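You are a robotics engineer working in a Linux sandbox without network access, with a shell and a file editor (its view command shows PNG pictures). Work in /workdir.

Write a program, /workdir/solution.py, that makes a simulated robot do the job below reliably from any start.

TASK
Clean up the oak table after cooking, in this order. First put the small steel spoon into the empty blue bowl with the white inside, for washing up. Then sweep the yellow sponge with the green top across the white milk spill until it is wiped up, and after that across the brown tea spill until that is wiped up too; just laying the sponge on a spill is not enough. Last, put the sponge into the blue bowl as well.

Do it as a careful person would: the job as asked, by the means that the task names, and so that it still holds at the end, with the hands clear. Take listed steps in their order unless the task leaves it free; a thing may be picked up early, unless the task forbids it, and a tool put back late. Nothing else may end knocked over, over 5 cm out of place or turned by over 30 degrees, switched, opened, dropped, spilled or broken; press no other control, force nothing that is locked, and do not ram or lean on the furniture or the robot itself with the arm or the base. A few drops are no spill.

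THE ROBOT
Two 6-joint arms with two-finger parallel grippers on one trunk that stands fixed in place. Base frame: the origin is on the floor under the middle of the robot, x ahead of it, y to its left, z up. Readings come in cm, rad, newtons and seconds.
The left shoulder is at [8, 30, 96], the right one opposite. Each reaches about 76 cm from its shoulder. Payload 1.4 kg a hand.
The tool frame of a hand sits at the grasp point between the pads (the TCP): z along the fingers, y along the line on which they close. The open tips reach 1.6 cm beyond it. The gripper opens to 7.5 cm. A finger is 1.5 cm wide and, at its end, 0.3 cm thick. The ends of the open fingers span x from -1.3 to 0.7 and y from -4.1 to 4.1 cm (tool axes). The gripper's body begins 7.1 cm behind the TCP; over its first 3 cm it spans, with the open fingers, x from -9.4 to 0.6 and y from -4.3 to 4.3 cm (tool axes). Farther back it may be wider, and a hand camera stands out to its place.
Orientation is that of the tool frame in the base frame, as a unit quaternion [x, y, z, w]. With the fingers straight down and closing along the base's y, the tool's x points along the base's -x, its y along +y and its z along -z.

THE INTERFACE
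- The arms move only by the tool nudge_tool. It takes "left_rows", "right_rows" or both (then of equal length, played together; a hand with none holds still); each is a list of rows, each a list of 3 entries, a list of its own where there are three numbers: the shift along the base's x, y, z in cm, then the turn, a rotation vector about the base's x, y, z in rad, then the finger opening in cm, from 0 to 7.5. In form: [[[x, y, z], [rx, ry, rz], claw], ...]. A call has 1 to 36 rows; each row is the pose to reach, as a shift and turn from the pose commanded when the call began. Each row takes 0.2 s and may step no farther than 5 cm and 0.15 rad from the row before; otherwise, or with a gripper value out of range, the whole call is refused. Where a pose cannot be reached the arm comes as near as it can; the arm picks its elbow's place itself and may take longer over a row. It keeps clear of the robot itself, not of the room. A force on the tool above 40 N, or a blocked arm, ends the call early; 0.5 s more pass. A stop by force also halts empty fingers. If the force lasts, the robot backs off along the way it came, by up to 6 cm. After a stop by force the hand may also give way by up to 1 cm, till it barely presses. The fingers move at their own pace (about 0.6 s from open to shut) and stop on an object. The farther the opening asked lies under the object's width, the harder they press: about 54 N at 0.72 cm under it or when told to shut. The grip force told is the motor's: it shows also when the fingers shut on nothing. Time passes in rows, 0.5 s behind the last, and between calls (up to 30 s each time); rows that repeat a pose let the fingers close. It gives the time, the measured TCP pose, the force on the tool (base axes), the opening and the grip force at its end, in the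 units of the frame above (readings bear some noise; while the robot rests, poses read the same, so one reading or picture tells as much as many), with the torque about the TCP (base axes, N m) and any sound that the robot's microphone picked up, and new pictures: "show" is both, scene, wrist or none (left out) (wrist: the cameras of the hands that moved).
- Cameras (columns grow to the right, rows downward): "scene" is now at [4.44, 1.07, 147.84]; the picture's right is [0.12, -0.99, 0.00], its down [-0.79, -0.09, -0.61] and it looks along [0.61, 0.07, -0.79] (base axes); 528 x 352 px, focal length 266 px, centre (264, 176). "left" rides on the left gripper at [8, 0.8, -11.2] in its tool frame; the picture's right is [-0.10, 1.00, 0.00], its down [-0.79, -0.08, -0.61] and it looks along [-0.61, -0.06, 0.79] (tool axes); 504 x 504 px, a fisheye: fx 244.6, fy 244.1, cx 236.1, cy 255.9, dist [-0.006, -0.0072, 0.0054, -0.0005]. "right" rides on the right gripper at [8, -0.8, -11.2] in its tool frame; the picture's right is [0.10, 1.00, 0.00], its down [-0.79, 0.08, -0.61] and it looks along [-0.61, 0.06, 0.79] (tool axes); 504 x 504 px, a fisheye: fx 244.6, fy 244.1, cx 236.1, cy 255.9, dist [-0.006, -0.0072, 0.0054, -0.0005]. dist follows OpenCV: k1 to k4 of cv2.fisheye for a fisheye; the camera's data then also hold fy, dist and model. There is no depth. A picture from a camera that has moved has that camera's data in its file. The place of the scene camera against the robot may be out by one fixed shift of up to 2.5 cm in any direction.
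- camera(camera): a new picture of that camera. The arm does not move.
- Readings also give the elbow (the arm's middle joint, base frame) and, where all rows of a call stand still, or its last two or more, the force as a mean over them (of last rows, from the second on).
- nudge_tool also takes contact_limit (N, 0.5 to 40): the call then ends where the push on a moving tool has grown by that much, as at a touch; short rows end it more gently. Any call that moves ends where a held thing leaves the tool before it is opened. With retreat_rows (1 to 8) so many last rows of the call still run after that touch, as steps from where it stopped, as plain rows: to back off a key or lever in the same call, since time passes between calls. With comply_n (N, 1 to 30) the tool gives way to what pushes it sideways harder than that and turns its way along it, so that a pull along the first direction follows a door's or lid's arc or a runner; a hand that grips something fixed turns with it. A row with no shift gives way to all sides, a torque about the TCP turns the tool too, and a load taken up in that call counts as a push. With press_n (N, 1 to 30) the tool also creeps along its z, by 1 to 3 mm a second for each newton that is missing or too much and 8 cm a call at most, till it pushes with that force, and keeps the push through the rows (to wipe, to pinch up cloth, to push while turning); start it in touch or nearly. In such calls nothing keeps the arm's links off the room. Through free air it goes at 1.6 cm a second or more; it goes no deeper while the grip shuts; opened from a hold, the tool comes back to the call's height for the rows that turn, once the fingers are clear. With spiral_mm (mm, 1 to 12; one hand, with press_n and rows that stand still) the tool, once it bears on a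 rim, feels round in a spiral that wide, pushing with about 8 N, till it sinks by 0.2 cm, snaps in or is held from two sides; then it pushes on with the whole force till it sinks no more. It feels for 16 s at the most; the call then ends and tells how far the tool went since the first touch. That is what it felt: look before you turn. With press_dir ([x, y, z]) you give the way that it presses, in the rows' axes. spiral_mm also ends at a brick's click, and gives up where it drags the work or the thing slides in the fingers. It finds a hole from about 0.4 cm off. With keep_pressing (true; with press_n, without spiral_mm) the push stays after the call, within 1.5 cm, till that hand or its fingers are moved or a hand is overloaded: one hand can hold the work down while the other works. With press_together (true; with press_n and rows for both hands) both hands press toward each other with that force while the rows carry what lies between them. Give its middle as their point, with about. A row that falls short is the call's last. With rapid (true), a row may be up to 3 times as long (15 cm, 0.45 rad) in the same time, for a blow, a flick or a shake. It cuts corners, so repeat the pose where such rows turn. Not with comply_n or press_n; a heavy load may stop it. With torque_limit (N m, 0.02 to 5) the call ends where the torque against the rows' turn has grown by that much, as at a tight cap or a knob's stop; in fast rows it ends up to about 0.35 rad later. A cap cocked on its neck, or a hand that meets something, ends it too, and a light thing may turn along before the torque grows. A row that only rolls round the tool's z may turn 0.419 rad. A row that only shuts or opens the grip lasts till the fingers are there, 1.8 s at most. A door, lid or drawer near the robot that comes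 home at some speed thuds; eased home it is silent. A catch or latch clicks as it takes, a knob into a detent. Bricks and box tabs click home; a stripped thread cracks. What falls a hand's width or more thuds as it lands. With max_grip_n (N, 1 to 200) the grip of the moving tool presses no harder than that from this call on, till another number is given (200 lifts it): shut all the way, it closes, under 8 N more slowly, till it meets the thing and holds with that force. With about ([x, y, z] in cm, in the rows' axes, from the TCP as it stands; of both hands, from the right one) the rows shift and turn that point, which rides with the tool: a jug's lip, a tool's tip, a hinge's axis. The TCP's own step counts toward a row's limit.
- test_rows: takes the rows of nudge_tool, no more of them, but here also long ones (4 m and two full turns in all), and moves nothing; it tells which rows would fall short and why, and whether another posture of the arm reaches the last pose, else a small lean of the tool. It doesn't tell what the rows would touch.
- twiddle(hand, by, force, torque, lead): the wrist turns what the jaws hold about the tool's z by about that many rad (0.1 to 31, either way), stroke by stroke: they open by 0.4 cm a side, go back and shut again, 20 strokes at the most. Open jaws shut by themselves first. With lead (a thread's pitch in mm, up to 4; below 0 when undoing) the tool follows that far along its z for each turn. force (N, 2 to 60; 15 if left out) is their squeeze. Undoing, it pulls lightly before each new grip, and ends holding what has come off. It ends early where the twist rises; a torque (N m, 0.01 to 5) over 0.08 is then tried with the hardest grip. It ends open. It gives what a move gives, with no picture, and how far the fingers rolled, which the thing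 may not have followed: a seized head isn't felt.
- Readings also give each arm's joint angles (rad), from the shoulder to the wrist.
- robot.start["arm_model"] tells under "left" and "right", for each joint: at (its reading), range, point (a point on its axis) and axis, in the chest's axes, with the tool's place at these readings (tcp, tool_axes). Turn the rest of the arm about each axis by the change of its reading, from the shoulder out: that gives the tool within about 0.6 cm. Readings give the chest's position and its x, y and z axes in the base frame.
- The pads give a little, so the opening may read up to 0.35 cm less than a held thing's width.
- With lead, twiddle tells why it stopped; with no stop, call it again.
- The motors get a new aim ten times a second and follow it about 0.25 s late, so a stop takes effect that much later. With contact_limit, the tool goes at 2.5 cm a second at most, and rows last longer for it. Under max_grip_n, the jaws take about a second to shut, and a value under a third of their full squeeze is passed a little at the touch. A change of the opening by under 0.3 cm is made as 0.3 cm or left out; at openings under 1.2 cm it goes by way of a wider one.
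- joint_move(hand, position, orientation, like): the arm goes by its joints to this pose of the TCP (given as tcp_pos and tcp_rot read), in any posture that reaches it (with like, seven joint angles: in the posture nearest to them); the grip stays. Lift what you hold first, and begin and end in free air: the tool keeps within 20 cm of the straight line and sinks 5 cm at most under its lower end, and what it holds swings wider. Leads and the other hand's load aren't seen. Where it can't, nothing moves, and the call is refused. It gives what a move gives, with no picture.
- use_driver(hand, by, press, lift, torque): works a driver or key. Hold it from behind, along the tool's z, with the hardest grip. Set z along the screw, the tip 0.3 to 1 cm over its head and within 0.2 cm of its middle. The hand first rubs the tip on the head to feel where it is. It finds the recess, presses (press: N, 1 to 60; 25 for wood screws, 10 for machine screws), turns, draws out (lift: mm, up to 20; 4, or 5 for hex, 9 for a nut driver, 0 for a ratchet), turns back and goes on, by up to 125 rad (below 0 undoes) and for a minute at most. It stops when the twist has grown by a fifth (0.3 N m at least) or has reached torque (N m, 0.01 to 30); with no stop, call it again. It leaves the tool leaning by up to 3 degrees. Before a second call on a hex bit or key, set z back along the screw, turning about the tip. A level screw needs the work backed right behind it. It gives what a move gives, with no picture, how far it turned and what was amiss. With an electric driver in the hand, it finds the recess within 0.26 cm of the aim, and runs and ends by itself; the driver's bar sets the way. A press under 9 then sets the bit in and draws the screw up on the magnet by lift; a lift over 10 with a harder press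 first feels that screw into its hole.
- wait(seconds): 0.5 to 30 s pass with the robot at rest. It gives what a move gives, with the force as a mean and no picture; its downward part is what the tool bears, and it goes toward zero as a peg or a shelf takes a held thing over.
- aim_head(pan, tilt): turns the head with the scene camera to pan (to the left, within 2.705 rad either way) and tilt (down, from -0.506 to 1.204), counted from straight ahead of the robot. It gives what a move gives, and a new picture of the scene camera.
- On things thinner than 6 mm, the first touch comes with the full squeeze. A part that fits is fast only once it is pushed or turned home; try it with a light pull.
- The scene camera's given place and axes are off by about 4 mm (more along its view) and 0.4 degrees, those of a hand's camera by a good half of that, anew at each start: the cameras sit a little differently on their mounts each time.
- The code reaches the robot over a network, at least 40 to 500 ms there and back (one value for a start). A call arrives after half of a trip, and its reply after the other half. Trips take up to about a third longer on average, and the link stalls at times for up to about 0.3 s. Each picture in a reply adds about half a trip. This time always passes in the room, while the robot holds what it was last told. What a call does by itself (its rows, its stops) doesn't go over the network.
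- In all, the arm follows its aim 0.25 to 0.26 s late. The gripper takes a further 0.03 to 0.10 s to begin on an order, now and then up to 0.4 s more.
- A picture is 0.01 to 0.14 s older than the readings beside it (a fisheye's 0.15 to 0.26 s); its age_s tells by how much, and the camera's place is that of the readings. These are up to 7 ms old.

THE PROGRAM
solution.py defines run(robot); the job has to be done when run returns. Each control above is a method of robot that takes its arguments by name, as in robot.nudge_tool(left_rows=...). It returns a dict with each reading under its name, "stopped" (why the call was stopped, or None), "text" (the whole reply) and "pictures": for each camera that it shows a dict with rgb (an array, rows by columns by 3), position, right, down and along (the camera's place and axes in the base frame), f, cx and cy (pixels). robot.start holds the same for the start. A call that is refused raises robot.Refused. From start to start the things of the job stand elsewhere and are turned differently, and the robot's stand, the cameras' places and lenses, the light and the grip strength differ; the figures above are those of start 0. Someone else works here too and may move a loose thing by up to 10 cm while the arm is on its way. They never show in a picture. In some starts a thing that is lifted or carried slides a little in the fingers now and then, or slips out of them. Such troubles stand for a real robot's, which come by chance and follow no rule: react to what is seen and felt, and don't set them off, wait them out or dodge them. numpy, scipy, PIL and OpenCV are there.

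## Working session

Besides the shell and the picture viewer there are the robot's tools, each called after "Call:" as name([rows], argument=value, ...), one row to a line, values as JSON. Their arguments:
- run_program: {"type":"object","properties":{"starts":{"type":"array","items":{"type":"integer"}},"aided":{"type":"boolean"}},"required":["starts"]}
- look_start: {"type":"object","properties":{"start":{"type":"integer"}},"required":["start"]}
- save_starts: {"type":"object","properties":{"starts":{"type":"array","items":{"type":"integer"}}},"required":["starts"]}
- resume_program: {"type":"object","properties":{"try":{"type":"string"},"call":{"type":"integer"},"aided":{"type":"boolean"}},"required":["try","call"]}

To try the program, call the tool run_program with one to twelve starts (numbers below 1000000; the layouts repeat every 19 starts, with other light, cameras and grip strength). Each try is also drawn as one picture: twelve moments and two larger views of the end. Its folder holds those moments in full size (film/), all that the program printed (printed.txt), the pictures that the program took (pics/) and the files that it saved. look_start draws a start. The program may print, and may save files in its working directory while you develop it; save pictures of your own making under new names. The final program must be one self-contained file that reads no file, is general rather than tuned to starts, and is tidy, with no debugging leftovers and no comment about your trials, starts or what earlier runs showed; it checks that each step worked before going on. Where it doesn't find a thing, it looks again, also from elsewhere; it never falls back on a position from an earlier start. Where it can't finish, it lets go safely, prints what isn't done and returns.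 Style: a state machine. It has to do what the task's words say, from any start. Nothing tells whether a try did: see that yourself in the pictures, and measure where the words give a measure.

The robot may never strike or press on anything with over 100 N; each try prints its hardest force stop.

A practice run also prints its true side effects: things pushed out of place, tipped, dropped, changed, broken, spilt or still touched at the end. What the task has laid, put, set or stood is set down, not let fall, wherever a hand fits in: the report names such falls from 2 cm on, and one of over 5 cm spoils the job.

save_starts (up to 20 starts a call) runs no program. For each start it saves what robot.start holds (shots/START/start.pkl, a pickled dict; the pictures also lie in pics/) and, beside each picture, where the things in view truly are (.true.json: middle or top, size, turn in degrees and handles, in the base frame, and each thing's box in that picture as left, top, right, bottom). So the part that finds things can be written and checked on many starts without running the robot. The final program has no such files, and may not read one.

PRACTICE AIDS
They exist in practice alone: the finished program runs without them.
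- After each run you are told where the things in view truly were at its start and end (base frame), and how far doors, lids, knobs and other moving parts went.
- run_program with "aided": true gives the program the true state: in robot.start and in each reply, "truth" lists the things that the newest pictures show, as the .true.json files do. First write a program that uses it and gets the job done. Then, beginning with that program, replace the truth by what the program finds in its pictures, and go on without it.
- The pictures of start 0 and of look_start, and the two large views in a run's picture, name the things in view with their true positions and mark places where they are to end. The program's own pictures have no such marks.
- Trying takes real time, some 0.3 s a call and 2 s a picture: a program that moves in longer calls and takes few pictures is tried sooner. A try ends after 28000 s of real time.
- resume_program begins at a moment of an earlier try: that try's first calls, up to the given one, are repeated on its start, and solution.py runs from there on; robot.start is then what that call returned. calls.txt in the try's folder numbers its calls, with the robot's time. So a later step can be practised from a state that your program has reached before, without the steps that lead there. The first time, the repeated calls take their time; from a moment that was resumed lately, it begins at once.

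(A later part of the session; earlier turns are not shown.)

```bash
cd /workdir/dev; ls; cat build.sh; wc -l p*.py; cat p0_head.py
```

```text
build.sh
common.py
devwrap.py
ds.py
e.py
ends.py
ev.py
exp1.py
exp2.py
exp3.py
exp4.py
exp5.py
explib.py
fe.py
gt.pkl
kin.py
lib.py
mc.py
mkexp.sh
mont.py
p0_head.py
p1_vision.py
p2_arm.py
p3_plan.py
p4_job.py
pics.py
sp.py
spills.pkl
spv.py
sub.py
t1.py
t10.py
t11.py
t12.py
t13.py
t14.py
t15.py
t16.py
t17.py
t18.py
t19.py
t2.py
t20.py
t21.py
t22.py
t23.py
t24.py
t3.py
t30.py
t31.py
t32.py
t33.py
t34.py
t35.py
t36.py
t37.py
t38.py
t39.py
t4.py
t40.py
t41.py
t42.py
t43.py
t44.py
t45.py
t46.py
t5.py
t6.py
t7.py
t8.py
t9.py
th.py
tp.py
tv.py
x1.py
#!/bin/bash
cd /workdir/dev
if [ "$1" = final ]; then cat p0_head.py p1_vision.py p2_arm.py p3_plan.py p4_job.py | grep -v '^ *DBG(' > ../solution.py
else cat p0_head.py p1_vision.py p2_arm.py p3_plan.py p4_job.py devwrap.py > ../solution.py; fi
python3 -m pyflakes ../solution.py 2>/dev/null; python3 -m py_compile ../solution.py && wc -l ../solution.py; rm -rf ../__pycache__
  121 p0_head.py
  407 p1_vision.py
  298 p2_arm.py
  180 p3_plan.py
  345 p4_job.py
   14 pics.py
 1365 total
"""Clean up the table: spoon into the bowl, wipe up the milk, then the tea, sponge into the bowl.

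A state machine. SURVEY looks at the table with both hands parked and picks the next open step;
the other states each do one move of that step, check it, and lead back to SURVEY.
Lengths are in cm and angles in rad, in the base frame. A hand pose is (x, y, z, heading, lean):
the fingers close level, across the heading, and lean from straight down toward the heading.
"""
from collections import Counter
from contextlib import suppress
from dataclasses import dataclass, replace
from enum import Enum, auto

import cv2
import numpy as np
from scipy.ndimage import map_coordinates
from scipy.optimize import least_squares
from scipy.spatial import ConvexHull, QhullError
from scipy.spatial.transform import Rotation

STEPS = {"spoon": "put the spoon into the bowl", "milk": "wipe up the milk",
         "tea": "wipe up the tea", "sponge": "put the sponge into the bowl"}
SPILLS = ("milk", "tea")
HEAD_POSES = ((0.0, 0.95), (0.0, 0.8), (0.35, 0.9), (-0.35, 0.9), (0.0, 1.15))

TABLE = 85.0                            # nominal height of the top; touch and sight refine it
ZONE = ((20.0, 80.0), (-58.0, 50.0))    # x and y range that the hands can work in
BOWL_RADIUS, BOWL_HEIGHT = 7.4, 6.8
SPONGE_LENGTH, SPONGE_WIDTH, SPONGE_HEIGHT = 9.0, 6.0, 3.2
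SPONGE_PAD = 0.7                        # thickness of the green top
SPOON_LENGTH = 14.0
HANDLE, SPOON_ENDS = 2.3, (-4.6, 5.0)   # places to grip the spoon, from its middle
OAK = (0.26, 0.33)                      # log of red over green, and of green over blue
OPEN = 7.5                              # widest opening of the fingers
TIPS = 1.6                              # height of the TCP when the finger tips touch the table
CRUISE, CARRY = 15.0, 2.5               # heights over the table: of an empty hand, of what is carried
MAX_LEAN = 0.79                         # beyond this the hand's camera comes too near the table
STROKE, LANE = 9, 1.6                   # a wipe goes this far to each side of a spill, in lanes this far apart
WIPE_FORCE = 3
HOPELESS = -0.2                         # the ease below which a pose is not tried
GENTLE_GRIP, SPONGE_GRIP, FULL_GRIP = 3, 8, 200
FINGER_BALLS = np.array([[-0.3, 0.1, 0.9, 0.7], [-1.2, 0.5, -2.5, 1.4], [-0.8, 1.3, -5.8, 1.4],
                         [-4.5, 1.3, -6.2, 1.4], [-8, 1.3, -7, 1.4]])
BODY_BALLS = np.array([[-1, 3, -8.5, 1.5], [-8, 3, -8.5, 1.5]])
CAMERA_BALLS = np.array([[4, 0, -11, 2], [8, 0, -11.2, 2.8]])
UP = np.array([0.0, 0.0, 1.0])
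FAILED_FITS = (ValueError, IndexError, QhullError)      # what a fit raises when it has too little to go by


class Setback(Exception):
    """A move did not work out: make the hands safe and look again."""


class Stuck(Exception):
    """The job cannot be carried on."""


@dataclass
class Thing:
    """Where something lies: its middle on the table top, and the way its length points.

    A spoon's yaw points to the end of its handle. A sponge on its side has its green face to the right.
    """
    at: np.ndarray
    yaw: float = 0.0
    on_side: bool = False
    in_bowl: bool = False


# ---------------------------------------------------------------- geometry

def wrap(angle):
    return (angle + np.pi) % (2 * np.pi) - np.pi


def bearing(angle):
    """Level unit vectors at these angles from the base's x."""
    angle = np.asarray(angle, float)
    return np.stack([np.cos(angle), np.sin(angle), np.zeros_like(angle)], -1)


def azimuth(vector):
    return np.arctan2(vector[..., 1], vector[..., 0])


def apart(a, b):
    """Level distance."""
    return np.linalg.norm((a - b)[..., :2], axis=-1)


def on_table(x, y):
    return np.array([x, y, TABLE])


def ring(radius, count):
    return radius * bearing(np.arange(count) * 2 * np.pi / count)


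def laid_out(points, at, yaw):
    """Points of a thing's own frame, for the thing at these places and yaws: shape (..., points, 3)."""
    along, across = bearing(yaw)[..., None, :], bearing(yaw + np.pi / 2)[..., None, :]
    return at[..., None, :] + points[:, :1] * along + points[:, 1:2] * across + points[:, 2:] * UP


def rounded_box(length, width, heights, corner):
    """Points whose hull is an upright box with rounded corners."""
    angles = (np.arange(4)[:, None] + np.linspace(0, 1, 5)).ravel() * np.pi / 2
    signs = np.repeat([[1, 1, 0], [-1, 1, 0], [-1, -1, 0], [1, -1, 0]], 5, axis=0)
    outline = signs * [length / 2 - corner, width / 2 - corner, 0] + corner * bearing(angles)
    return np.vstack([outline + height * UP for height in heights])


def spoon_shapes():
    """Points whose hulls are the spoon's head, heaped with salt, and its handle."""
    oval = ring(1.0, 24)
    oval = np.sign(oval) * np.abs(oval) ** 0.75 * [2.25, 1.67, 0]
    layers = (0.37, 0.2), (1.0, 0.9), (0.3, 1.65)
    head = np.vstack([oval * share + [-4.75, 0, height] for share, height in layers])
    side = np.array([[-2.7, 0.32, 1.27], [2.4, 0.69, 0.8], [6.3, 0.79, 0.23], [7, 0.45, 0.23]])
    return head, np.vstack([side, side * [1, -1, 1]])
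```

```bash
cd /workdir/dev; cat p2_arm.py
```

```text
# ---------------------------------------------------------------- arms

def hand_poses(at, heading, lean):
    at, heading, lean = np.broadcast_arrays(at, np.asarray(heading)[..., None], np.asarray(lean)[..., None])
    return np.concatenate([at, heading[..., :1], lean[..., :1]], -1)


def raised(poses, height):
    return poses + np.multiply.outer(height, [0, 0, 1, 0, 0])


def tool_axes(poses):
    """The tool's axes, as columns."""
    ahead, across = bearing(poses[..., 3]), bearing(poses[..., 3] + np.pi / 2)
    cos, sin = np.cos(poses[..., 4:]), np.sin(poses[..., 4:])
    return np.stack([-cos * ahead - sin * UP, across, sin * ahead - cos * UP], -1)


def hand_balls(opening):
    """Balls (x, y, z, radius) in the tool frame that stand for the fingers, the gripper and its camera."""
    half = np.vstack([FINGER_BALLS + [0, opening / 2, 0, 0], BODY_BALLS])
    return np.vstack([half, half * [1, -1, 1, 1], CAMERA_BALLS])


def gaps_to(obstacle, poses, balls):
    """How far each ball is beside and above an obstacle: an upright cylinder (middle, radius, height)."""
    middle, radius, height = obstacle
    centres = poses[..., None, :3] + balls[:, :3] @ np.swapaxes(tool_axes(poses), -1, -2)
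    return apart(centres, middle) - radius - balls[:, 3], centres[..., 2] - TABLE - height - balls[:, 3]


def room(poses, obstacles, balls):
    """The narrowest gap between the balls and the obstacles, at each pose."""
    gaps = [np.maximum(*gaps_to(obstacle, poses, balls)).min(-1) for obstacle in obstacles]
    return np.min([np.full(poses.shape[:-1], np.inf), *gaps], axis=0)


class Link:
    """The robot, with its latest readings."""

    def __init__(self, robot):
        self.robot, self.readings = robot, dict(robot.start)

    def call(self, control, **arguments):
        try:
            reply = getattr(self.robot, control)(**arguments)
        except self.robot.Refused as refusal:
            raise Setback(f"{control} was refused: {refusal}") from refusal
        self.readings.update(reply)
        return reply


class Arm:
    """One arm: what it can reach, and its moves. All moves aim from the measured pose, since the joints are soft."""

    UPPER, FORE, WRIST, TCP = 26.4, 25.2, 7.37, np.array([4.3, 0, 16.7])

    def __init__(self, link, side):
        self.link, self.side = link, side
        sign = 1 if side == "left" else -1
        self.base = np.array([6.0, 30.0 * sign, 96.0])
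        self.rest = np.array([28.0, 45.0 * sign, TABLE + 18, 0.5 * sign, 0.3])
        self.opening = OPEN
        self.hold = None
        self.climb = 0.0            # the sum of all rises that were asked for
        self.sag = 0.0              # how much lower the hand is than it reads, by sight and touch

    def reading(self, name):
        return np.array(self.link.readings[f"{self.side}_{name}"], float)

    @property
    def axes(self):
        return Rotation.from_quat(self.reading("tcp_rot")).as_matrix()

    @property
    def pose(self):
        heading = azimuth(self.axes[:, 1]) - np.pi / 2
        fingers = self.axes[:, 2]
        lean = np.arctan2(fingers @ bearing(heading), -fingers[2])
        return hand_poses(self.reading("tcp_pos") - self.sag * UP, heading, lean)

    def slack(self, poses):
        """How far poses are from the arm's limits: below 0 out of reach, from 1 on comfortable."""
        axes = tool_axes(poses)
        wrist = poses[..., :3] + self.sag * UP - axes @ self.TCP - self.base
        out = bearing(azimuth(wrist))
        drop = np.arctan2(axes[..., 2, 2], (axes[..., 2] * out).sum(-1))
        far, high = apart(wrist, 0) - 2 - self.WRIST * np.cos(drop), wrist[..., 2] - self.WRIST * np.sin(drop)
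        span = np.hypot(far, high)
        bend = np.arccos(np.clip((span ** 2 - self.UPPER ** 2 - self.FORE ** 2) / (2 * self.UPPER * self.FORE), -1, 1))
        fore = np.arctan2(high, far) - np.arctan2(self.UPPER * np.sin(bend), self.FORE + self.UPPER * np.cos(bend))
        hinge = np.cos(drop)[..., None] * UP - np.sin(drop)[..., None] * out
        roll = np.arctan2((hinge * axes[..., 1]).sum(-1), -(hinge * axes[..., 0]).sum(-1))
        return np.min([(self.UPPER + self.FORE - 1.4 - span) / 3.5, (span - 15) / 4,
                       (1.5 - np.abs(fore - drop - 0.24)) / 0.3, (2.0 - np.abs(roll)) / 0.3], axis=0)

    def ease(self, poses, obstacles, balls):
        """The slack, or the room to the obstacles where that is tighter; 1 at most."""
        roomy = np.interp(room(poses, obstacles, balls), [-10, 0, 1.2, 2.8], [-4, HOPELESS, 0.1, 1])
        return np.minimum(self.slack(poses), roomy)

    def within_reach(self, poses):
        """The poses, drawn toward the shoulder as far as is needed."""
        inward = hand_poses(bearing(azimuth(self.base - poses[..., :3])), 0.0, 0.0)
        drawn = poses + np.multiply.outer(np.arange(0, 20, 0.25), inward)
        first = (self.slack(drawn) >= 0).argmax(0)
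        return poses + 0.25 * first[..., None] * inward

    def route(self, goal, obstacles, height):
        """Poses up, round the shoulder at this height or as much higher as the obstacles ask, and down."""
        def polar(pose):
            offset = pose[:3] - self.base
            return np.array([apart(offset, 0), azimuth(offset), wrap(pose[3] - azimuth(offset)), pose[4]])

        start = self.pose
        radius, angle, turn, lean = np.linspace(polar(start), polar(goal), 80).T
        level = self.base * [1, 1, 0] + radius[:, None] * bearing(angle) + height * UP
        path = hand_poses(level, angle + turn, lean)
        balls = hand_balls(self.opening) if self.hold is None else self.hold.balls()
        for _ in range(2):
            path = self.within_reach(path)
            lift = np.zeros(len(path))
            for obstacle in obstacles:
                beside, above = gaps_to(obstacle, path, balls)
                lift = np.maximum(lift, np.where(beside < 4, 3.0 - above, 0).max(-1))
            path = raised(path, (lift - 1.5 * apart(path[:, None], path)).max(1))
        path[:, 2] = np.maximum(path[:, 2], np.maximum(start[2] - apart(path, start), goal[2] - apart(path, goal)))
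        path = np.vstack([start, path, goal])
        path[:, 3] = np.unwrap(path[:, 3])
        return self.within_reach(np.vstack([np.linspace(*path[:2], 10), path[2:-2], np.linspace(*path[-2:], 10)]))

    def top_pace(self, poses):
        """The longest row that is safe here: with the arm stretched, the joints' friction reads as a great force."""
        return 0.6 + 3 * np.maximum(self.slack(poses), 0)

    def play(self, rows, **options):
        """Run rows, and make sure that nothing stopped them and that what was held still is."""
        reply = self.link.call("nudge_tool", **{f"{self.side}_rows": rows}, **options)
        self.climb += rows[-1][0][2]
        if self.hold is not None and not self.hold.is_firm():
            name, self.hold = self.hold.name, None
            raise Setback(f"the {name} slipped out of the {self.side} hand")
        if reply["stopped"]:
            raise Setback(f"the {self.side} hand was stopped: {reply['stopped']}")

    def follow(self, path, step, rest=1):
        """Go along poses at this many cm a row."""
        path = np.vstack([self.pose, path])
        path[:, 3] = np.unwrap(path[:, 3])
        steps, pace = np.diff(path, axis=0), np.minimum(step, self.top_pace(path[1:]))
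        rows = np.maximum(np.linalg.norm(steps[:, :3], axis=1) / pace, np.linalg.norm(steps[:, 3:], axis=1) / 0.1)
        rows = np.concatenate([[0], np.cumsum(rows + 1e-6)])
        marks = np.r_[np.linspace(0, rows[-1], int(rows[-1]) + 2)[1:], [rows[-1]] * rest]
        poses = np.stack([np.interp(marks, rows, column) for column in path.T], -1)
        for part in np.array_split(poses, 1 + len(poses) // 34):
            shifts = part[:, :3] - self.pose[:3]
            turns = Rotation.from_matrix(tool_axes(part) @ self.axes.T).as_rotvec()
            lead = [[(shifts[0] / 2).tolist(), (turns[0] / 2).tolist(), self.opening]]
            lead *= bool(np.linalg.norm(shifts[0]) > 4.5 or np.linalg.norm(turns[0]) > 0.14)
            self.play(lead + [[shift.tolist(), turn.tolist(), self.opening] for shift, turn in zip(shifts, turns)])

    def travel(self, goal, obstacles=(), height=TABLE + CRUISE):
        """Go to a pose: low and slowly with a load, above all that stands on the table without."""
        if self.hold is None:
            self.follow(self.route(goal, obstacles, height), 3.5)
        else:
            self.follow(self.route(goal, obstacles, TABLE + self.hold.height + CARRY), 2.5)
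        self.settle(goal, 1.2)

    def settle(self, goal, tolerance, weights=(1, 1, 1), tries=3):
        """Aim again until the error, weighted along the heading, across it and upward, is small."""
        goal = self.within_reach(goal)
        for _ in range(tries):
            error = Rotation.from_rotvec(-goal[3] * UP).apply(self.pose[:3] - goal[:3])
            if np.linalg.norm(error * weights) < tolerance:
                return
            self.follow(goal, 2.0)

    def descend(self, goal, tolerance):
        """Go down in short steps, keeping to the line above the goal; tells whether the way was free."""
        height, lag = self.pose[2] - goal[2], self.pose[2] - self.climb
        for above in np.linspace(height, 0, 2 + int(max(height, 0) / 2))[1:]:
            self.follow(self.within_reach(raised(goal, above)), 1.0, rest=0)
            self.settle(raised(goal, above), tolerance, (0.4, 1, 0), tries=2)
            if self.pose[2] - self.climb > lag + 2.5:
                return False
        return True

    def lift(self, height):
        """Rise, straight up where the arm reaches; the command's first centimetre only unloads the joints."""
        goal = self.pose[2] + height
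        for extra in (0.7, 0.2, 0.2, 0.2):
            left = goal - self.pose[2]
            if left < min(0.8, height / 3):
                return
            top = self.within_reach(raised(self.pose, left + extra))
            shift = top[:3] - self.pose[:3]
            rows = min(36, 2 + int(np.linalg.norm(shift) / min(1.8, self.top_pace(top))))
            self.play([[part.tolist(), [0, 0, 0], self.opening] for part in np.linspace(0, shift, rows + 1)[1:]])

    def step_aside(self, obstacles):
        """Draw what is held out from under a rim, so that it can rise."""
        shifts = np.vstack([np.zeros(3), *(ring(far, 12) for far in np.arange(1.0, 6.0))])
        poses = self.pose + hand_poses(shifts, 0.0, 0.0)
        gaps = np.minimum(room(poses, obstacles, self.hold.balls()), 2.0)
        best = (gaps - 0.2 * apart(shifts, 0) + np.minimum(self.slack(poses), 0)).argmax()
        if best > 0:
            self.follow(self.within_reach(poses[best]), 1.0)

    def stay(self, rows):
        return [[[0, 0, 0], [0, 0, 0], self.opening]] * rows

    def touch_down(self, force):
        self.play(self.stay(8), press_n=force, press_dir=[0, 0, -1])

    def learn_sag(self, more):
        self.sag = float(np.clip(self.sag + more, -1.2, 2.8))

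    def set_fingers(self, opening, force=FULL_GRIP):
        self.opening = opening
        rows = self.stay(5 if force == FULL_GRIP else 12)
        self.link.call("nudge_tool", **{f"{self.side}_rows": rows}, max_grip_n=force)

    def keep_off_brink(self, outward):
        """Roll and shift the hand a little, so that the finger on this side cannot hook under the table's edge."""
        ahead, across = bearing(self.pose[3]), bearing(self.pose[3] + np.pi / 2)
        side = np.clip(1.5 * outward @ across, -1, 1)
        self.play([[(-0.7 * side * share * across).tolist(), (0.15 * side * share * ahead).tolist(), self.opening]
                   for share in (0.5, 1, 1)])

    def look(self):
        picture = self.link.call("camera", camera=self.side)["pictures"][self.side]
        picture = {**picture, "position": np.array(picture["position"]) - self.sag * UP}
        return View(picture, self.pose[:3], self.axes)


@dataclass
class Hold:
    """A way to hold the spoon or the sponge: from above and behind, across its width."""
    name: str
    arm: Arm
    turn: float         # from the thing's yaw to the hand's heading
    lean: float
    on_side: bool = False
    along: float = 0.0  # how far from its middle, toward its yaw, it is gripped
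    skew: float = 0.0   # how far the closing fingers turn it

    @property
    def ahead(self):
        """How far the thing's middle lies ahead of the TCP."""
        return -self.along * np.cos(self.turn) + (3.2 * self.lean ** 2 if self.name == "sponge" else 0)

    @property
    def height(self):
        """How far its underside lies below the TCP."""
        return TIPS if self.name == "spoon" else TIPS + 0.6

    @property
    def width(self):
        """The opening while it is held."""
        if self.name == "spoon":
            return 3.2 if self.along < 0 else 1.2
        return 2.4 if self.on_side else 4.5

    @property
    def spread(self):
        """The opening that takes it in and lets it go."""
        return self.width + 3.3 if self.name == "spoon" else OPEN

    @property
    def strain(self):
        """How much less sure it is than a straight hold at the usual place."""
        return self.skew ** 2 + 0.3 * (self.along not in (0.0, HANDLE)) + 3 * max(0.0, self.lean - MAX_LEAN)

    def is_firm(self):
        return self.arm.reading("opening") > (0.05 if self.name == "spoon" else 0.25 * self.width)

    def poses(self, at, yaw, dip=0.0):
        """Hand poses that have the middle of its underside at these places, its yaw end dipped by this angle."""
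        heading, dip = np.asarray(yaw + self.turn), dip * np.cos(self.turn)
        forward, up = bearing(heading), UP
        forward, up = np.cos(dip) * forward - np.sin(dip) * up, np.sin(dip) * forward + np.cos(dip) * up
        return hand_poses(at - self.ahead * forward + self.height * up, heading, self.lean - dip)

    def grasp(self, at, yaw):
        """Hand poses that take hold of it where it lies."""
        return self.poses(at, yaw) + [0, 0, 0, self.skew, 0]

    def balls(self):
        """The hand's balls, with those of the held thing."""
        half = SPOON_LENGTH / 2 - 1 if self.name == "spoon" else SPONGE_LENGTH / 2 - 1
        sides = (0.0,) if self.name == "spoon" else (-2.0, 2.0)
        points = np.array([[x, y, 1.0] for x in np.linspace(-half, half, 5) for y in sides])
        pose = self.poses(np.zeros(3), 0.0)
        load = (points - pose[:3]) @ tool_axes(pose)
        return np.vstack([hand_balls(self.width + 1), np.c_[load, np.full(len(load), 1.2)]])
```

```bash
cd /workdir/dev; cat p3_plan.py
```

```text
# ---------------------------------------------------------------- what is known, and plans

class Table:
    """What is known of the table. The scene camera's sights are corrected by how the hand cameras' differ."""

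    def __init__(self):
        self.sighted = {}           # things by name, as the last survey saw them
        self.close = {}             # things that a hand camera has seen since
        self.spills = {}
        self.offsets = []
        self.top = self.edge = None
        self.empty_bowl = None      # its shades, before anything was lifted

    @property
    def drift(self):
        return np.median(self.offsets, axis=0) if self.offsets else np.zeros(3)

    def place(self, name):
        if name in self.close:
            return self.close[name]
        return replace(self.sighted[name], at=self.sighted[name].at + self.drift)

    def calibrate(self, name):
        offset = self.close[name].at - self.sighted[name].at
        if apart(offset, self.drift) < 5:
            self.offsets.append(offset)

    def lies_out(self, name):
        return name in self.sighted and not self.sighted[name].in_bowl

    def obstacles(self, *left_out):
        """Upright cylinders (middle, radius, height) for the things that a hand must not meet."""
        found = []
        if "bowl" in self.sighted and "bowl" not in left_out:
            bowl = self.place("bowl").at
            found.append((bowl, BOWL_RADIUS, BOWL_HEIGHT))
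            if "spoon" in self.sighted and not self.lies_out("spoon"):
                found.append((bowl + BOWL_RADIUS * bearing(self.sighted["spoon"].yaw), 2.0, BOWL_HEIGHT + 2))
        if self.lies_out("sponge") and "sponge" not in left_out:
            sponge = self.place("sponge")
            height = SPONGE_WIDTH if sponge.on_side else SPONGE_HEIGHT
            found += [(sponge.at + end * bearing(sponge.yaw), 3.4, height) for end in (-2, 2)]
        return found

    def inside_edge(self, points):
        """How far points, as the scene camera has them, lie in from the table's front edge."""
        return points[..., 0] - self.edge[0] - self.edge[1] * points[..., 1]

    def free_spots(self, name):
        """Places between the hands for the thing: on bare wood, well in from the edge, hiding no spill."""
        radius = (SPOON_LENGTH if name == "spoon" else SPONGE_LENGTH) / 2 + 2
        bare = self.top.wood() | (apart(self.top.points, self.sighted[name].at) < radius)
        spots = self.top.points[::8, ::8].reshape(-1, 3)
        probes = np.vstack([ring(radius * share, 16) for share in (0.3, 0.65, 1.0)])
        free = self.top.sample(bare, spots[:, None] + probes).mean(1) > 0.9
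        free &= self.inside_edge(spots) > radius + 1
        free &= (np.abs(spots[:, 1]) < 27) & (spots[:, 0] < 60)
        for spill in self.spills.values():
            free &= spill.gone | (apart(spots, spill.at - [2, 0, 0]) > radius + 5)
        return spots[free] + self.drift


@dataclass
class Plan:
    """The hand poses that do a step with some hold, and how easy they are to reach."""
    ease: float
    poses: np.ndarray


class Planner:
    """Chooses hands, holds and poses. Ease is 1 for what is comfortable, and below 0 for what falls short."""

    YAWS = np.radians(np.arange(0, 360, 10))
    LEANS = np.linspace(0, MAX_LEAN, 10)

    def __init__(self, arms, table):
        self.arms, self.table = arms, table
        self.failed = []            # holds that did not work out on the present step

    def holds(self, name, leans=LEANS):
        """Each hand from either end, at each lean."""
        along = HANDLE if name == "spoon" else 0.0
        return [Hold(name, arm, turn, lean, self.table.place(name).on_side, along)
                for arm in self.arms for turn in (0.0, np.pi) for lean in leans]

    def awkward_holds(self, name):
        """Holds that are good only to fetch a thing that lies badly: askew, or at one end."""
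        skews = (0.0, -0.3, 0.3, -0.55, 0.55) if name == "spoon" else (0.0, -0.15, 0.15)
        holds = self.holds(name)
        for hold in self.holds(name, (0.0, 0.3, 0.55, MAX_LEAN, MAX_LEAN + 0.06)):
            holds += [replace(hold, along=end) for end in (SPOON_ENDS if name == "spoon" else [-np.cos(hold.turn)])]
        return [replace(hold, skew=skew) for hold in holds for skew in skews]

    def grasp_ease(self, hold, at, yaw):
        poses = hold.grasp(at, yaw)
        ease = hold.arm.ease(poses, self.table.obstacles(hold.name), hand_balls(hold.spread))
        return np.minimum(ease, hold.arm.slack(raised(poses, 4)) + 0.2)

    def use(self, hold, step):
        return self.wipe(hold, step) if step in SPILLS else self.stow(hold)

    def stow(self, hold):
        """The pose to let go at. The spoon goes in head down, its handle over the rim; the sponge along it."""
        arm, bowl, plans = hold.arm, self.table.place("bowl").at, []
        if hold.name == "spoon":
            steep, shallow = (2.2 - 0.4 * np.cos(hold.turn), 5.6, 0.26, 0.0), (1.6, 6.0, 0.15, 0.6)
            ways = [(hold.poses(bowl + out * bearing(self.YAWS) + height * UP, self.YAWS, -slope), cost)
                    for out, height, slope, cost in (steep, shallow)]
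        else:
            askew = 0.4 * np.sin(self.YAWS - self.table.sighted["spoon"].yaw) ** 2
            level, tilted = (3.9, 0.0, 0.0), (4.7, 0.3, 0.8)
            ways = [(hold.poses(bowl + height * UP, self.YAWS, -slope * np.cos(hold.turn)), cost + askew * (1 - cost))
                    for height, slope, cost in (level, tilted)]
        for poses, cost in ways:
            ease = np.min([arm.ease(poses, self.table.obstacles(hold.name), CAMERA_BALLS),
                           arm.slack(raised(poses, 3)) + 0.3, (poses[:, 4] + 0.2) / 0.15], axis=0) * (1 - cost)
            best = (ease - 0.05 * np.abs(wrap(poses[:, 3] - azimuth(bowl - arm.base)))).argmax()
            plans.append(Plan(ease[best], poses[best]))
        return max(plans, key=lambda plan: plan.ease)

    def wipe(self, hold, name):
        """The two ends of a sideways stroke across the spill, as long as there is room for."""
        arm, table = hold.arm, self.table
        obstacles = table.obstacles("sponge")
        if name == "milk" and "tea" in table.spills:
            obstacles.append((table.spills["tea"].at + table.drift, 5.0, 1.0))
        marks = np.arange(-STROKE, STROKE + 1)
        spots = table.spills[name].at + table.drift + marks[:, None, None] * bearing(self.YAWS + np.pi / 2)
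        poses = hold.poses(spots, self.YAWS)
        lanes = np.array([hold.poses(spots + lane * bearing(self.YAWS), self.YAWS) for lane in (-LANE, LANE)])
        roomy = np.minimum(room(lanes, obstacles, hold.balls()).min(0) / 2.5, 1)
        slack = arm.slack(poses) + 0.2
        usable = (roomy > 0.4) & (slack > 0) | (np.abs(marks) <= 2)[:, None]
        before, after = (np.cumprod(half, 0).sum(0) - 1 for half in (usable[STROKE::-1], usable[STROKE:]))
        ease = np.minimum(roomy + 0.3, slack)[STROKE - 2:STROKE + 3].min(0).clip(None, 1)
        ease *= np.sqrt(np.minimum(before, 7) * np.minimum(after, 7)) / 7
        best = (ease + 0.01 * (before + after) + 0.02 * slack[STROKE].clip(None, 3)).argmax()
        return Plan(ease[best], poses[[STROKE - before[best], STROKE + after[best]], best])

    def merit(self, hold, grasp, use):
        failures = sum(other.arm is hold.arm and other.turn == hold.turn and abs(other.lean - hold.lean) < 0.15
                       for other in self.failed)
        return np.minimum(grasp, use) + 0.25 * (grasp + use) - 0.15 * abs(hold.lean - 0.4) - 0.15 * failures ** 2

    def choose(self, name, step):
        """The best hold on the thing, and whether it serves the step or only to lay the thing better."""
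        thing = self.table.place(name)
        rated = [(hold, self.grasp_ease(hold, thing.at, thing.yaw), self.use(hold, step).ease)
                 for hold in self.holds(name)]
        best_use = max(use for _, _, use in rated)
        if best_use < HOPELESS:
            raise Stuck(f"there is no way to {STEPS[step]} within the arms' reach")
        enough = min(0.45 * best_use, best_use - 0.1)
        serving = [(hold, grasp, use) for hold, grasp, use in rated if grasp > 0.1 and use >= enough]
        if serving:
            return max(serving, key=lambda option: self.merit(*option))[0], True
        if max(grasp for _, grasp, _ in rated) < 0.1:
            rated = [(hold, self.grasp_ease(hold, thing.at, thing.yaw), 0.0) for hold in self.awkward_holds(name)]
        hold, grasp, _ = max(rated, key=lambda option: self.merit(option[0], option[1], 0.4) - option[0].strain)
        if grasp < HOPELESS:
            raise Stuck(f"neither hand can get at the {name}")
        return hold, False

    def rest(self, hold, step):
        """Where to lay the held thing down so that it can be taken up well for this step."""
        spots, yaws = self.table.free_spots(hold.name)[:, None], self.YAWS[::2]
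        if not len(spots):
            raise Setback(f"there is no free place for the {hold.name}")
        later = np.full((len(spots), len(yaws)), -1.0)
        for other in self.holds(hold.name):
            use = self.use(other, step).ease
            if use >= HOPELESS:
                later = np.maximum(later, self.merit(other, self.grasp_ease(other, spots, yaws), use))
        poses, now = hold.poses(spots, yaws), self.grasp_ease(replace(hold, skew=0.0), spots, yaws)
        start = hold.arm.pose
        scores = later + 0.6 * now - 10 * (now < 0.2) - 0.01 * apart(poses, start)
        scores -= 0.05 * np.abs(wrap(poses[..., 3] - start[3]))
        return poses[np.unravel_index(scores.argmax(), scores.shape)]
```

```bash
cd /workdir/dev; cat p4_job.py; cat devwrap.py
```

```text
# ---------------------------------------------------------------- the job

class State(Enum):
    SURVEY = auto()
    PICK = auto()
    GRIP = auto()
    OVER_BOWL = auto()
    STOW = auto()
    WIPE = auto()
    SET_DOWN = auto()
    RECOVER = auto()
    DONE = auto()


class Job:
    def __init__(self, robot):
        self.link = Link(robot)
        self.arms = [Arm(self.link, side) for side in ("left", "right")]
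        self.table = Table()
        self.planner = Planner(self.arms, self.table)
        self.open_steps = list(STEPS)
        self.attempts = Counter()
        self.lifted = set()                             # only what was lifted can have got into the bowl
        self.wiped = None                               # the spill that was wiped since the last survey
        self.hold = self.serves = self.purpose = None
        self.doubted = False                            # whether the bowl's place was doubted and then confirmed

    def run(self):
        handlers = {State.SURVEY: self.survey, State.PICK: self.pick, State.GRIP: self.grip,
                    State.OVER_BOWL: self.over_bowl, State.STOW: self.stow, State.WIPE: self.wipe,
                    State.SET_DOWN: self.set_down, State.RECOVER: self.recover}
        state = State.SURVEY
        try:
            while state is not State.DONE:
                try:
                    state = handlers[state]()
                except (Setback, *FAILED_FITS) as setback:
                    print(f"Setback: {setback}.")
                    self.count("setbacks", 14)
                    state = State.RECOVER
            print("All is done.")
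        except Stuck as stuck:
            self.give_up()
            print(f"Stopped, since {stuck}. Not done: {'; '.join(STEPS[step] for step in self.open_steps)}.")

    def count(self, what, limit):
        self.attempts[what] += 1
        if self.attempts[what] > limit:
            raise Stuck(f"there were too many {what}")

    # SURVEY

    def survey(self):
        """Look at the table, tick off what is done, and choose the hold for the next step."""
        self.park()
        table = self.table
        earlier, table.sighted, table.close, table.top = table.sighted, {}, {}, None
        for view in self.views():
            self.read(view, earlier)
            if not self.missing():
                break
        self.park()
        for name in self.missing():
            if name not in SPILLS or name == self.open_steps[0]:
                raise Stuck(f"the {name} cannot be found")
        self.doubted = False
        if not self.open_steps:
            return State.DONE
        if self.purpose != self.open_steps[0]:
            self.planner.failed.clear()
        self.purpose = self.open_steps[0]
        self.count(f"attempts to {STEPS[self.purpose]}", 8)
        self.hold, self.serves = self.planner.choose(tool_for(self.purpose), self.purpose)
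        return State.PICK

    def park(self):
        for arm in self.arms:
            if np.linalg.norm(arm.pose[:3] - arm.rest[:3]) > 4:
                arm.travel(arm.rest)
            arm.sag = 0.0

    def views(self):
        """Views of the table: from the head at several angles, then from each hand."""
        for pan, tilt in HEAD_POSES:
            yield View(self.link.call("aim_head", pan=pan, tilt=tilt)["pictures"]["scene"])
        for arm in self.arms:
            for x, inward in ((38, 15), (48, 28)):
                at = np.array([x, arm.base[1] - np.sign(arm.base[1]) * inward, TABLE + 22])
                arm.travel(hand_poses(at, azimuth(at - arm.base), 0.35))
                view = arm.look()
                view.position, view.tcp = view.position - self.table.drift, view.tcp - self.table.drift
                yield view
            self.park()

    def read(self, view, earlier):
        """Add what this view shows to what is known. A filled bowl shows less well, but is known by its place."""
        table, sighted = self.table, self.table.sighted
        top = TopView(view, TABLE)
        if table.top is None:
            table.top, table.edge = top, find_front_edge(top)
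            if self.wiped is not None:
                self.wiped.left += (self.wiped.remains(top),)
                self.wiped = None
        if "bowl" not in sighted:
            fit = find_bowl(view, ZONE, 0.65) or "bowl" in earlier and find_bowl(view, around(earlier["bowl"].at, 11))
            if not fit:
                return
            sighted["bowl"] = fit.thing
        bowl = sighted["bowl"]
        if "sponge" not in sighted and (fit := find_sponge(view, bowl if "sponge" in self.lifted else None)):
            sighted["sponge"] = fit.thing
        if "spoon" not in sighted:
            shades = bowl_shades(view, bowl)
            if not self.lifted:
                table.empty_bowl = shades
            inside = view.tcp is None and np.mean(np.abs(shades - table.empty_bowl) > 0.12) > 0.05
            DBG('changed', np.mean(np.abs(shades - table.empty_bowl) > 0.12))
            if fit := find_spoon(view, ZONE, bowl, 0.68 if inside else 0.63):
                sighted["spoon"] = fit.thing
            elif inside:
                sighted["spoon"] = Thing(bowl.at, earlier.get("spoon", bowl).yaw, in_bowl=True)
        if "spoon" in sighted and "sponge" in sighted:
            taken = [(thing.at, 10 if name == "bowl" else 6) for name, thing in sighted.items()]
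            for name in self.missing():
                if spill := find_spill(table.top, name, taken) or find_spill(top, name, taken):
                    table.spills[name] = spill
        self.open_steps = [step for step in STEPS if not self.is_done(step)]

    def is_done(self, step):
        if step in SPILLS:
            return step in self.table.spills and self.table.spills[step].gone
        return step in self.table.sighted and self.table.sighted[step].in_bowl

    def missing(self):
        known = {*self.table.sighted, *self.table.spills}
        return [name for name in ("bowl", *STEPS) if name not in known]

    # PICK

    def pick(self):
        """Centre the hand just above the thing, by its own camera."""
        hold, arm = self.hold, self.hold.arm
        arm.opening = OPEN
        arm.travel(self.viewpoint(4), self.table.obstacles())
        for _ in range(3):
            if self.look_at(arm, hold.name) < 3.5:
                break
            arm.travel(self.viewpoint(4), self.table.obstacles(), arm.pose[2])
        arm.descend(self.viewpoint(), 0.8)
        if self.look_at(arm, hold.name) > 2.5:
            raise Setback(f"the {hold.name} has moved")
        self.table.calibrate(hold.name)
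        if hold.spread < OPEN:
            arm.set_fingers(hold.spread)
        arm.settle(self.viewpoint(), 0.3, (0.3, 1, 0.2), tries=4)
        return State.GRIP

    def viewpoint(self, higher=0.0):
        """The lowest pose over the thing where the fingers and the camera clear it and all that stands near."""
        hold = self.hold
        tall = 1.5 if hold.name == "spoon" else SPONGE_WIDTH if hold.on_side else SPONGE_HEIGHT
        poses = self.grasp_pose(TIPS + 1.2 + tall + np.arange(0, 10, 0.25))
        free = room(poses, self.table.obstacles(hold.name), hand_balls(hold.arm.opening)) > 2
        free &= poses[:, 2] + tool_axes(poses)[:, 2] @ CAMERA_BALLS[1, :3] > TABLE + 8.5
        return raised(poses[free.argmax()], higher)

    def grasp_pose(self, height):
        """The pose to take hold at, with the TCP this high over the table."""
        hold, thing = self.hold, self.table.place(self.hold.name)
        if self.planner.grasp_ease(hold, thing.at, thing.yaw) < HOPELESS - 0.1:
            raise Setback(f"the {hold.name} no longer lies well for this hold")
        return raised(hold.grasp(thing.at, thing.yaw), height - hold.height)

    def look_at(self, arm, name):
        """Find a thing with the hand's camera; gives how far it is from where it was taken to be."""
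        view, before = arm.look(), self.table.place(name)
        if name == "sponge":
            fit = find_sponge(view)
        else:
            fit = (find_bowl if name == "bowl" else find_spoon)(view, around(before.at, 20))
        if fit is None or fit.tilt > 0.2 or fit.thing.on_side != before.on_side:
            raise Setback(f"the {arm.side} hand does not see the {name} as it was")
        if name == "sponge":
            fit.thing.yaw = before.yaw + wrap(2 * (fit.thing.yaw - before.yaw)) / 2
        self.table.close[name] = fit.thing
        if name == "bowl" or abs(fit.rise) > 1:
            arm.learn_sag(-fit.rise)
        DBG('look', name, fit.thing.at[:2], np.degrees(fit.thing.yaw), 'tilt', np.degrees(fit.tilt), 'rise', fit.rise, 'sag', arm.sag, 'misfit', fit.misfit)
        return apart(fit.thing.at, before.at)

    # GRIP

    def grip(self):
        """Feel for the table, close the fingers and lift. They close gently on the spoon, which holds salt."""
        hold, arm, table = self.hold, self.hold.arm, self.table
        goal = self.grasp_pose(TIPS + 1.2)
        if not arm.descend(goal, 0.4):
            raise Setback(f"the {arm.side} hand met something beside the {hold.name}")
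        as_sighted = goal[:3] + table.sighted[hold.name].at - table.place(hold.name).at
        if hold.name == "spoon" and table.inside_edge(as_sighted) < 5:
            arm.keep_off_brink(np.array([-1, table.edge[1], 0]))
            arm.touch_down(3)
            arm.set_fingers(hold.width + 1.1, GENTLE_GRIP)
        arm.touch_down(3)
        arm.learn_sag(arm.pose[2] - TABLE - TIPS)
        if hold.name == "spoon":
            arm.set_fingers(0.0, GENTLE_GRIP)
            arm.set_fingers(0.0, FULL_GRIP if hold.along > 0 else 15)
        else:
            arm.lift(hold.height - TIPS)
            arm.set_fingers(0.0, SPONGE_GRIP)
        if not hold.is_firm():
            arm.lift(1.5)
            raise Setback(f"the {arm.side} hand missed the {hold.name}")
        arm.hold = hold
        self.lifted.add(hold.name)
        arm.lift(CARRY)
        arm.step_aside(table.obstacles(hold.name))
        if not self.serves:
            return State.SET_DOWN
        return State.WIPE if self.purpose in SPILLS else State.OVER_BOWL

    # OVER_BOWL

    def over_bowl(self):
        """Carry the thing level to above the bowl, and find that with the hand's camera."""
        hold, table = self.hold, self.table
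        self.count("looks for the bowl", 16)
        goal = self.release_pose()
        above = raised(goal, TABLE + 14 - goal[2])
        hold.arm.travel(hand_poses(above[:3], above[3], hold.lean), table.obstacles(hold.name))
        if abs(above[4] - hold.lean) > 0.05:
            hold.arm.follow(hold.arm.within_reach(above), 1.0)
        if self.look_at(hold.arm, "bowl") > 3:
            self.doubted = False
            return State.OVER_BOWL
        table.calibrate("bowl")
        return State.STOW

    def release_pose(self):
        plan = self.planner.stow(self.hold)
        if plan.ease < HOPELESS:
            raise Setback("the bowl is out of reach with this hold")
        return plan.poses

    # STOW

    def stow(self):
        """Lower the thing in and let go. If the bowl seems gone from under it, look once more from above."""
        hold, table = self.hold, self.table
        arm, goal = hold.arm, self.release_pose()
        arm.settle(raised(goal, arm.pose[2] - goal[2] - 1), 0.6, (1, 1, 0))
        for above in (3.5, 0):
            if not arm.descend(raised(goal, above), 0.5) and arm.pose[2] > goal[2] + 3.5:
                raise Setback(f"the {hold.name} met something on its way into the bowl")
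            if not self.doubted and not shows_bowl(arm.look(), table.place("bowl")):
                self.doubted = True
                arm.lift(TABLE + 14 - arm.pose[2])
                return State.OVER_BOWL
        if hold.name == "spoon":
            table.sighted["spoon"].yaw = goal[3] - hold.turn
        self.let_go(arm, 2.8 if hold.name == "spoon" else OPEN)
        return State.SURVEY

    def let_go(self, arm, opening):
        """Open the fingers, higher up if they jam, and draw them slowly straight up."""
        arm.hold = None
        for _ in range(3):
            arm.set_fingers(opening)
            if arm.reading("opening") > opening - 0.7:
                break
            arm.set_fingers(max(0.0, float(arm.reading("opening")) - 1))
            arm.lift(2)
        arm.follow(arm.within_reach(raised(arm.pose, np.linspace(0, 6, 7))), 1.2)

    # WIPE

    def wipe(self):
        """Press the sponge on the table beside the spill and sweep it to and fro, in three lanes."""
        hold, arm = self.hold, self.hold.arm
        ends = self.planner.wipe(hold, self.purpose).poses
        forward = hand_poses(bearing(ends[0, 3]), 0.0, 0.0)
        self.wiped = self.table.spills[self.purpose]
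        for shift, way in ((0, 1), (-LANE, -1), (LANE, 1)):
            lane = arm.within_reach(np.linspace(*ends[::way], 15) + shift * forward)
            start = lane[1]
            arm.travel(raised(start, CARRY), self.table.obstacles("sponge"))
            arm.descend(raised(start, 0.8), 0.7)
            arm.touch_down(WIPE_FORCE)
            stroke = np.vstack([lane[2:], lane[-1], lane[::-1], lane[0]])
            arm.play([[(pose[:3] - start[:3]).tolist(), [0, 0, 0], arm.opening] for pose in stroke],
                     press_n=WIPE_FORCE, press_dir=[0, 0, -1])
            arm.lift(CARRY)
        self.purpose = next(step for step in self.open_steps[1:] if step not in self.missing())
        return State.SET_DOWN

    # SET_DOWN

    def set_down(self):
        """Lay the held thing on a free place, turned to suit what it is needed for next."""
        hold, arm = self.hold, self.hold.arm
        goal = self.planner.rest(hold, self.purpose)
        arm.travel(raised(goal, CARRY), self.table.obstacles(hold.name))
        arm.descend(raised(goal, 0.8), 1.0)
        arm.touch_down(2)
        self.let_go(arm, hold.spread)
        return State.SURVEY

    # RECOVER

    def recover(self):
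        """Free the hands after a setback."""
        if self.hold is not None:
            self.planner.failed.append(self.hold)
        for arm in self.arms:
            if arm.hold is not None:
                arm.lift(max(0.5, TABLE + arm.hold.height + CARRY - arm.pose[2]))
                return State.SET_DOWN
            if arm.pose[2] < TABLE + 10:
                self.let_go(arm, max(arm.opening, self.hold.spread if self.hold else OPEN))
        return State.SURVEY

    def give_up(self):
        """Put down what is held and take the hands away, as far as that can still be done."""
        with suppress(Setback, *FAILED_FITS):
            if self.recover() is State.SET_DOWN:
                self.set_down()
        for arm in self.arms:
            if arm.hold is not None:
                with suppress(Setback):
                    arm.play(arm.stay(30), press_n=3, press_dir=[0, 0, -1])
                with suppress(Setback):
                    self.let_go(arm, arm.hold.spread)
        with suppress(Setback):
            self.park()


def tool_for(step):
    return "spoon" if step == "spoon" else "sponge"


def run(robot):
    Job(robot).run()


# ---- development wrapper
import pickle, traceback
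np.set_printoptions(suppress=True, precision=2, linewidth=200)
import builtins
_F=[]
def print(*a):
    if not _F: _F.append(open('dev.txt','w'))
    builtins.print(*a,file=_F[0],flush=True)
    if str(a[0]).startswith(('Setback','Stopped','All')): builtins.print(f'[c{len(LOG)-1}]',*a)
LOG=[]; TRUTH={}; NOW=['start']
TN={'spoon':'steel spice spoon','sponge':'sponge','bowl':'cereal bowl'}
def DBG(*a): print('  #',*[np.round(x,2) if not isinstance(x,str) and x is not None else x for x in a])
def _note(tag,r):
    LOG.append((tag,r))
    for t in r.get('truth') or []: TRUTH[t['name']]=t
_call=Link.call
def call(self,control,**k):
    r=_call(self,control,**k); _note(NOW[0],r)
    for side in('left','right'):
        rows=k.get(side+'_rows')
        if rows:
            a=Arm(self,side); p=a.pose
            print(f"    c{len(LOG)-1} t{r['time_s']} {side[0]} n{len(rows)}{' P' if 'press_n' in k else ''} d{np.round(rows[-1][0],1)} -> {p[:3]} h{np.degrees(p[3]):.0f} l{np.degrees(p[4]):.0f} F{r[side+'_ft_force']} j{r[side+'_joint angles'][3]:.2f} op{r[side+'_opening']} g{r[side+'_finger_force']}",r['stopped'] or '',[q for q in r if 'reach' in q or 'sound' in q or 'hear' in q] or '')
    return r
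Link.call=call
def _truth(name,at):
    t=TRUTH.get(TN[name]); return '' if t is None else f"err {at[:2]-t['centre'][:2]} z{t['centre'][2]}"
def _state(n):
    f=getattr(Job,n)
    def g(self):
        NOW[0]=n; print('STATE',n,'call',len(LOG)-1,self.purpose); s=f(self)
        if n=='survey':
            for k,t in self.table.sighted.items(): print('  seen',k,t.at[:2],f'{np.degrees(t.yaw):.0f}','side'*t.on_side,'in'*t.in_bowl,_truth(k,t.at))
            print('  spills',{k:v.at[:2] for k,v in self.table.spills.items()},'left',{k:np.round(v.left,2).tolist() for k,v in self.table.spills.items()},'drift',self.table.drift[:2])
            if s is State.PICK: h=self.hold; print('  hold',h.name,h.arm.side,f'turn {h.turn:.1f} lean {np.degrees(h.lean):.0f} along {h.along} skew {h.skew}',self.serves)
        return s
    setattr(Job,n,g)
for n in('survey','pick','grip','over_bowl','stow','wipe','set_down','recover'): _state(n)
_look=Job.look_at
def look_at(self,arm,name):
    m=_look(self,arm,name); print(f'  look c{len(LOG)-1}',name,f'moved {m:.1f}',_truth(name,self.table.close[name].at)); return m
Job.look_at=look_at
_run=run
def run(robot):
    _note('start',robot.start)
    try: _run(robot)
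    finally: pickle.dump(LOG,open('log.pkl','wb'))
```

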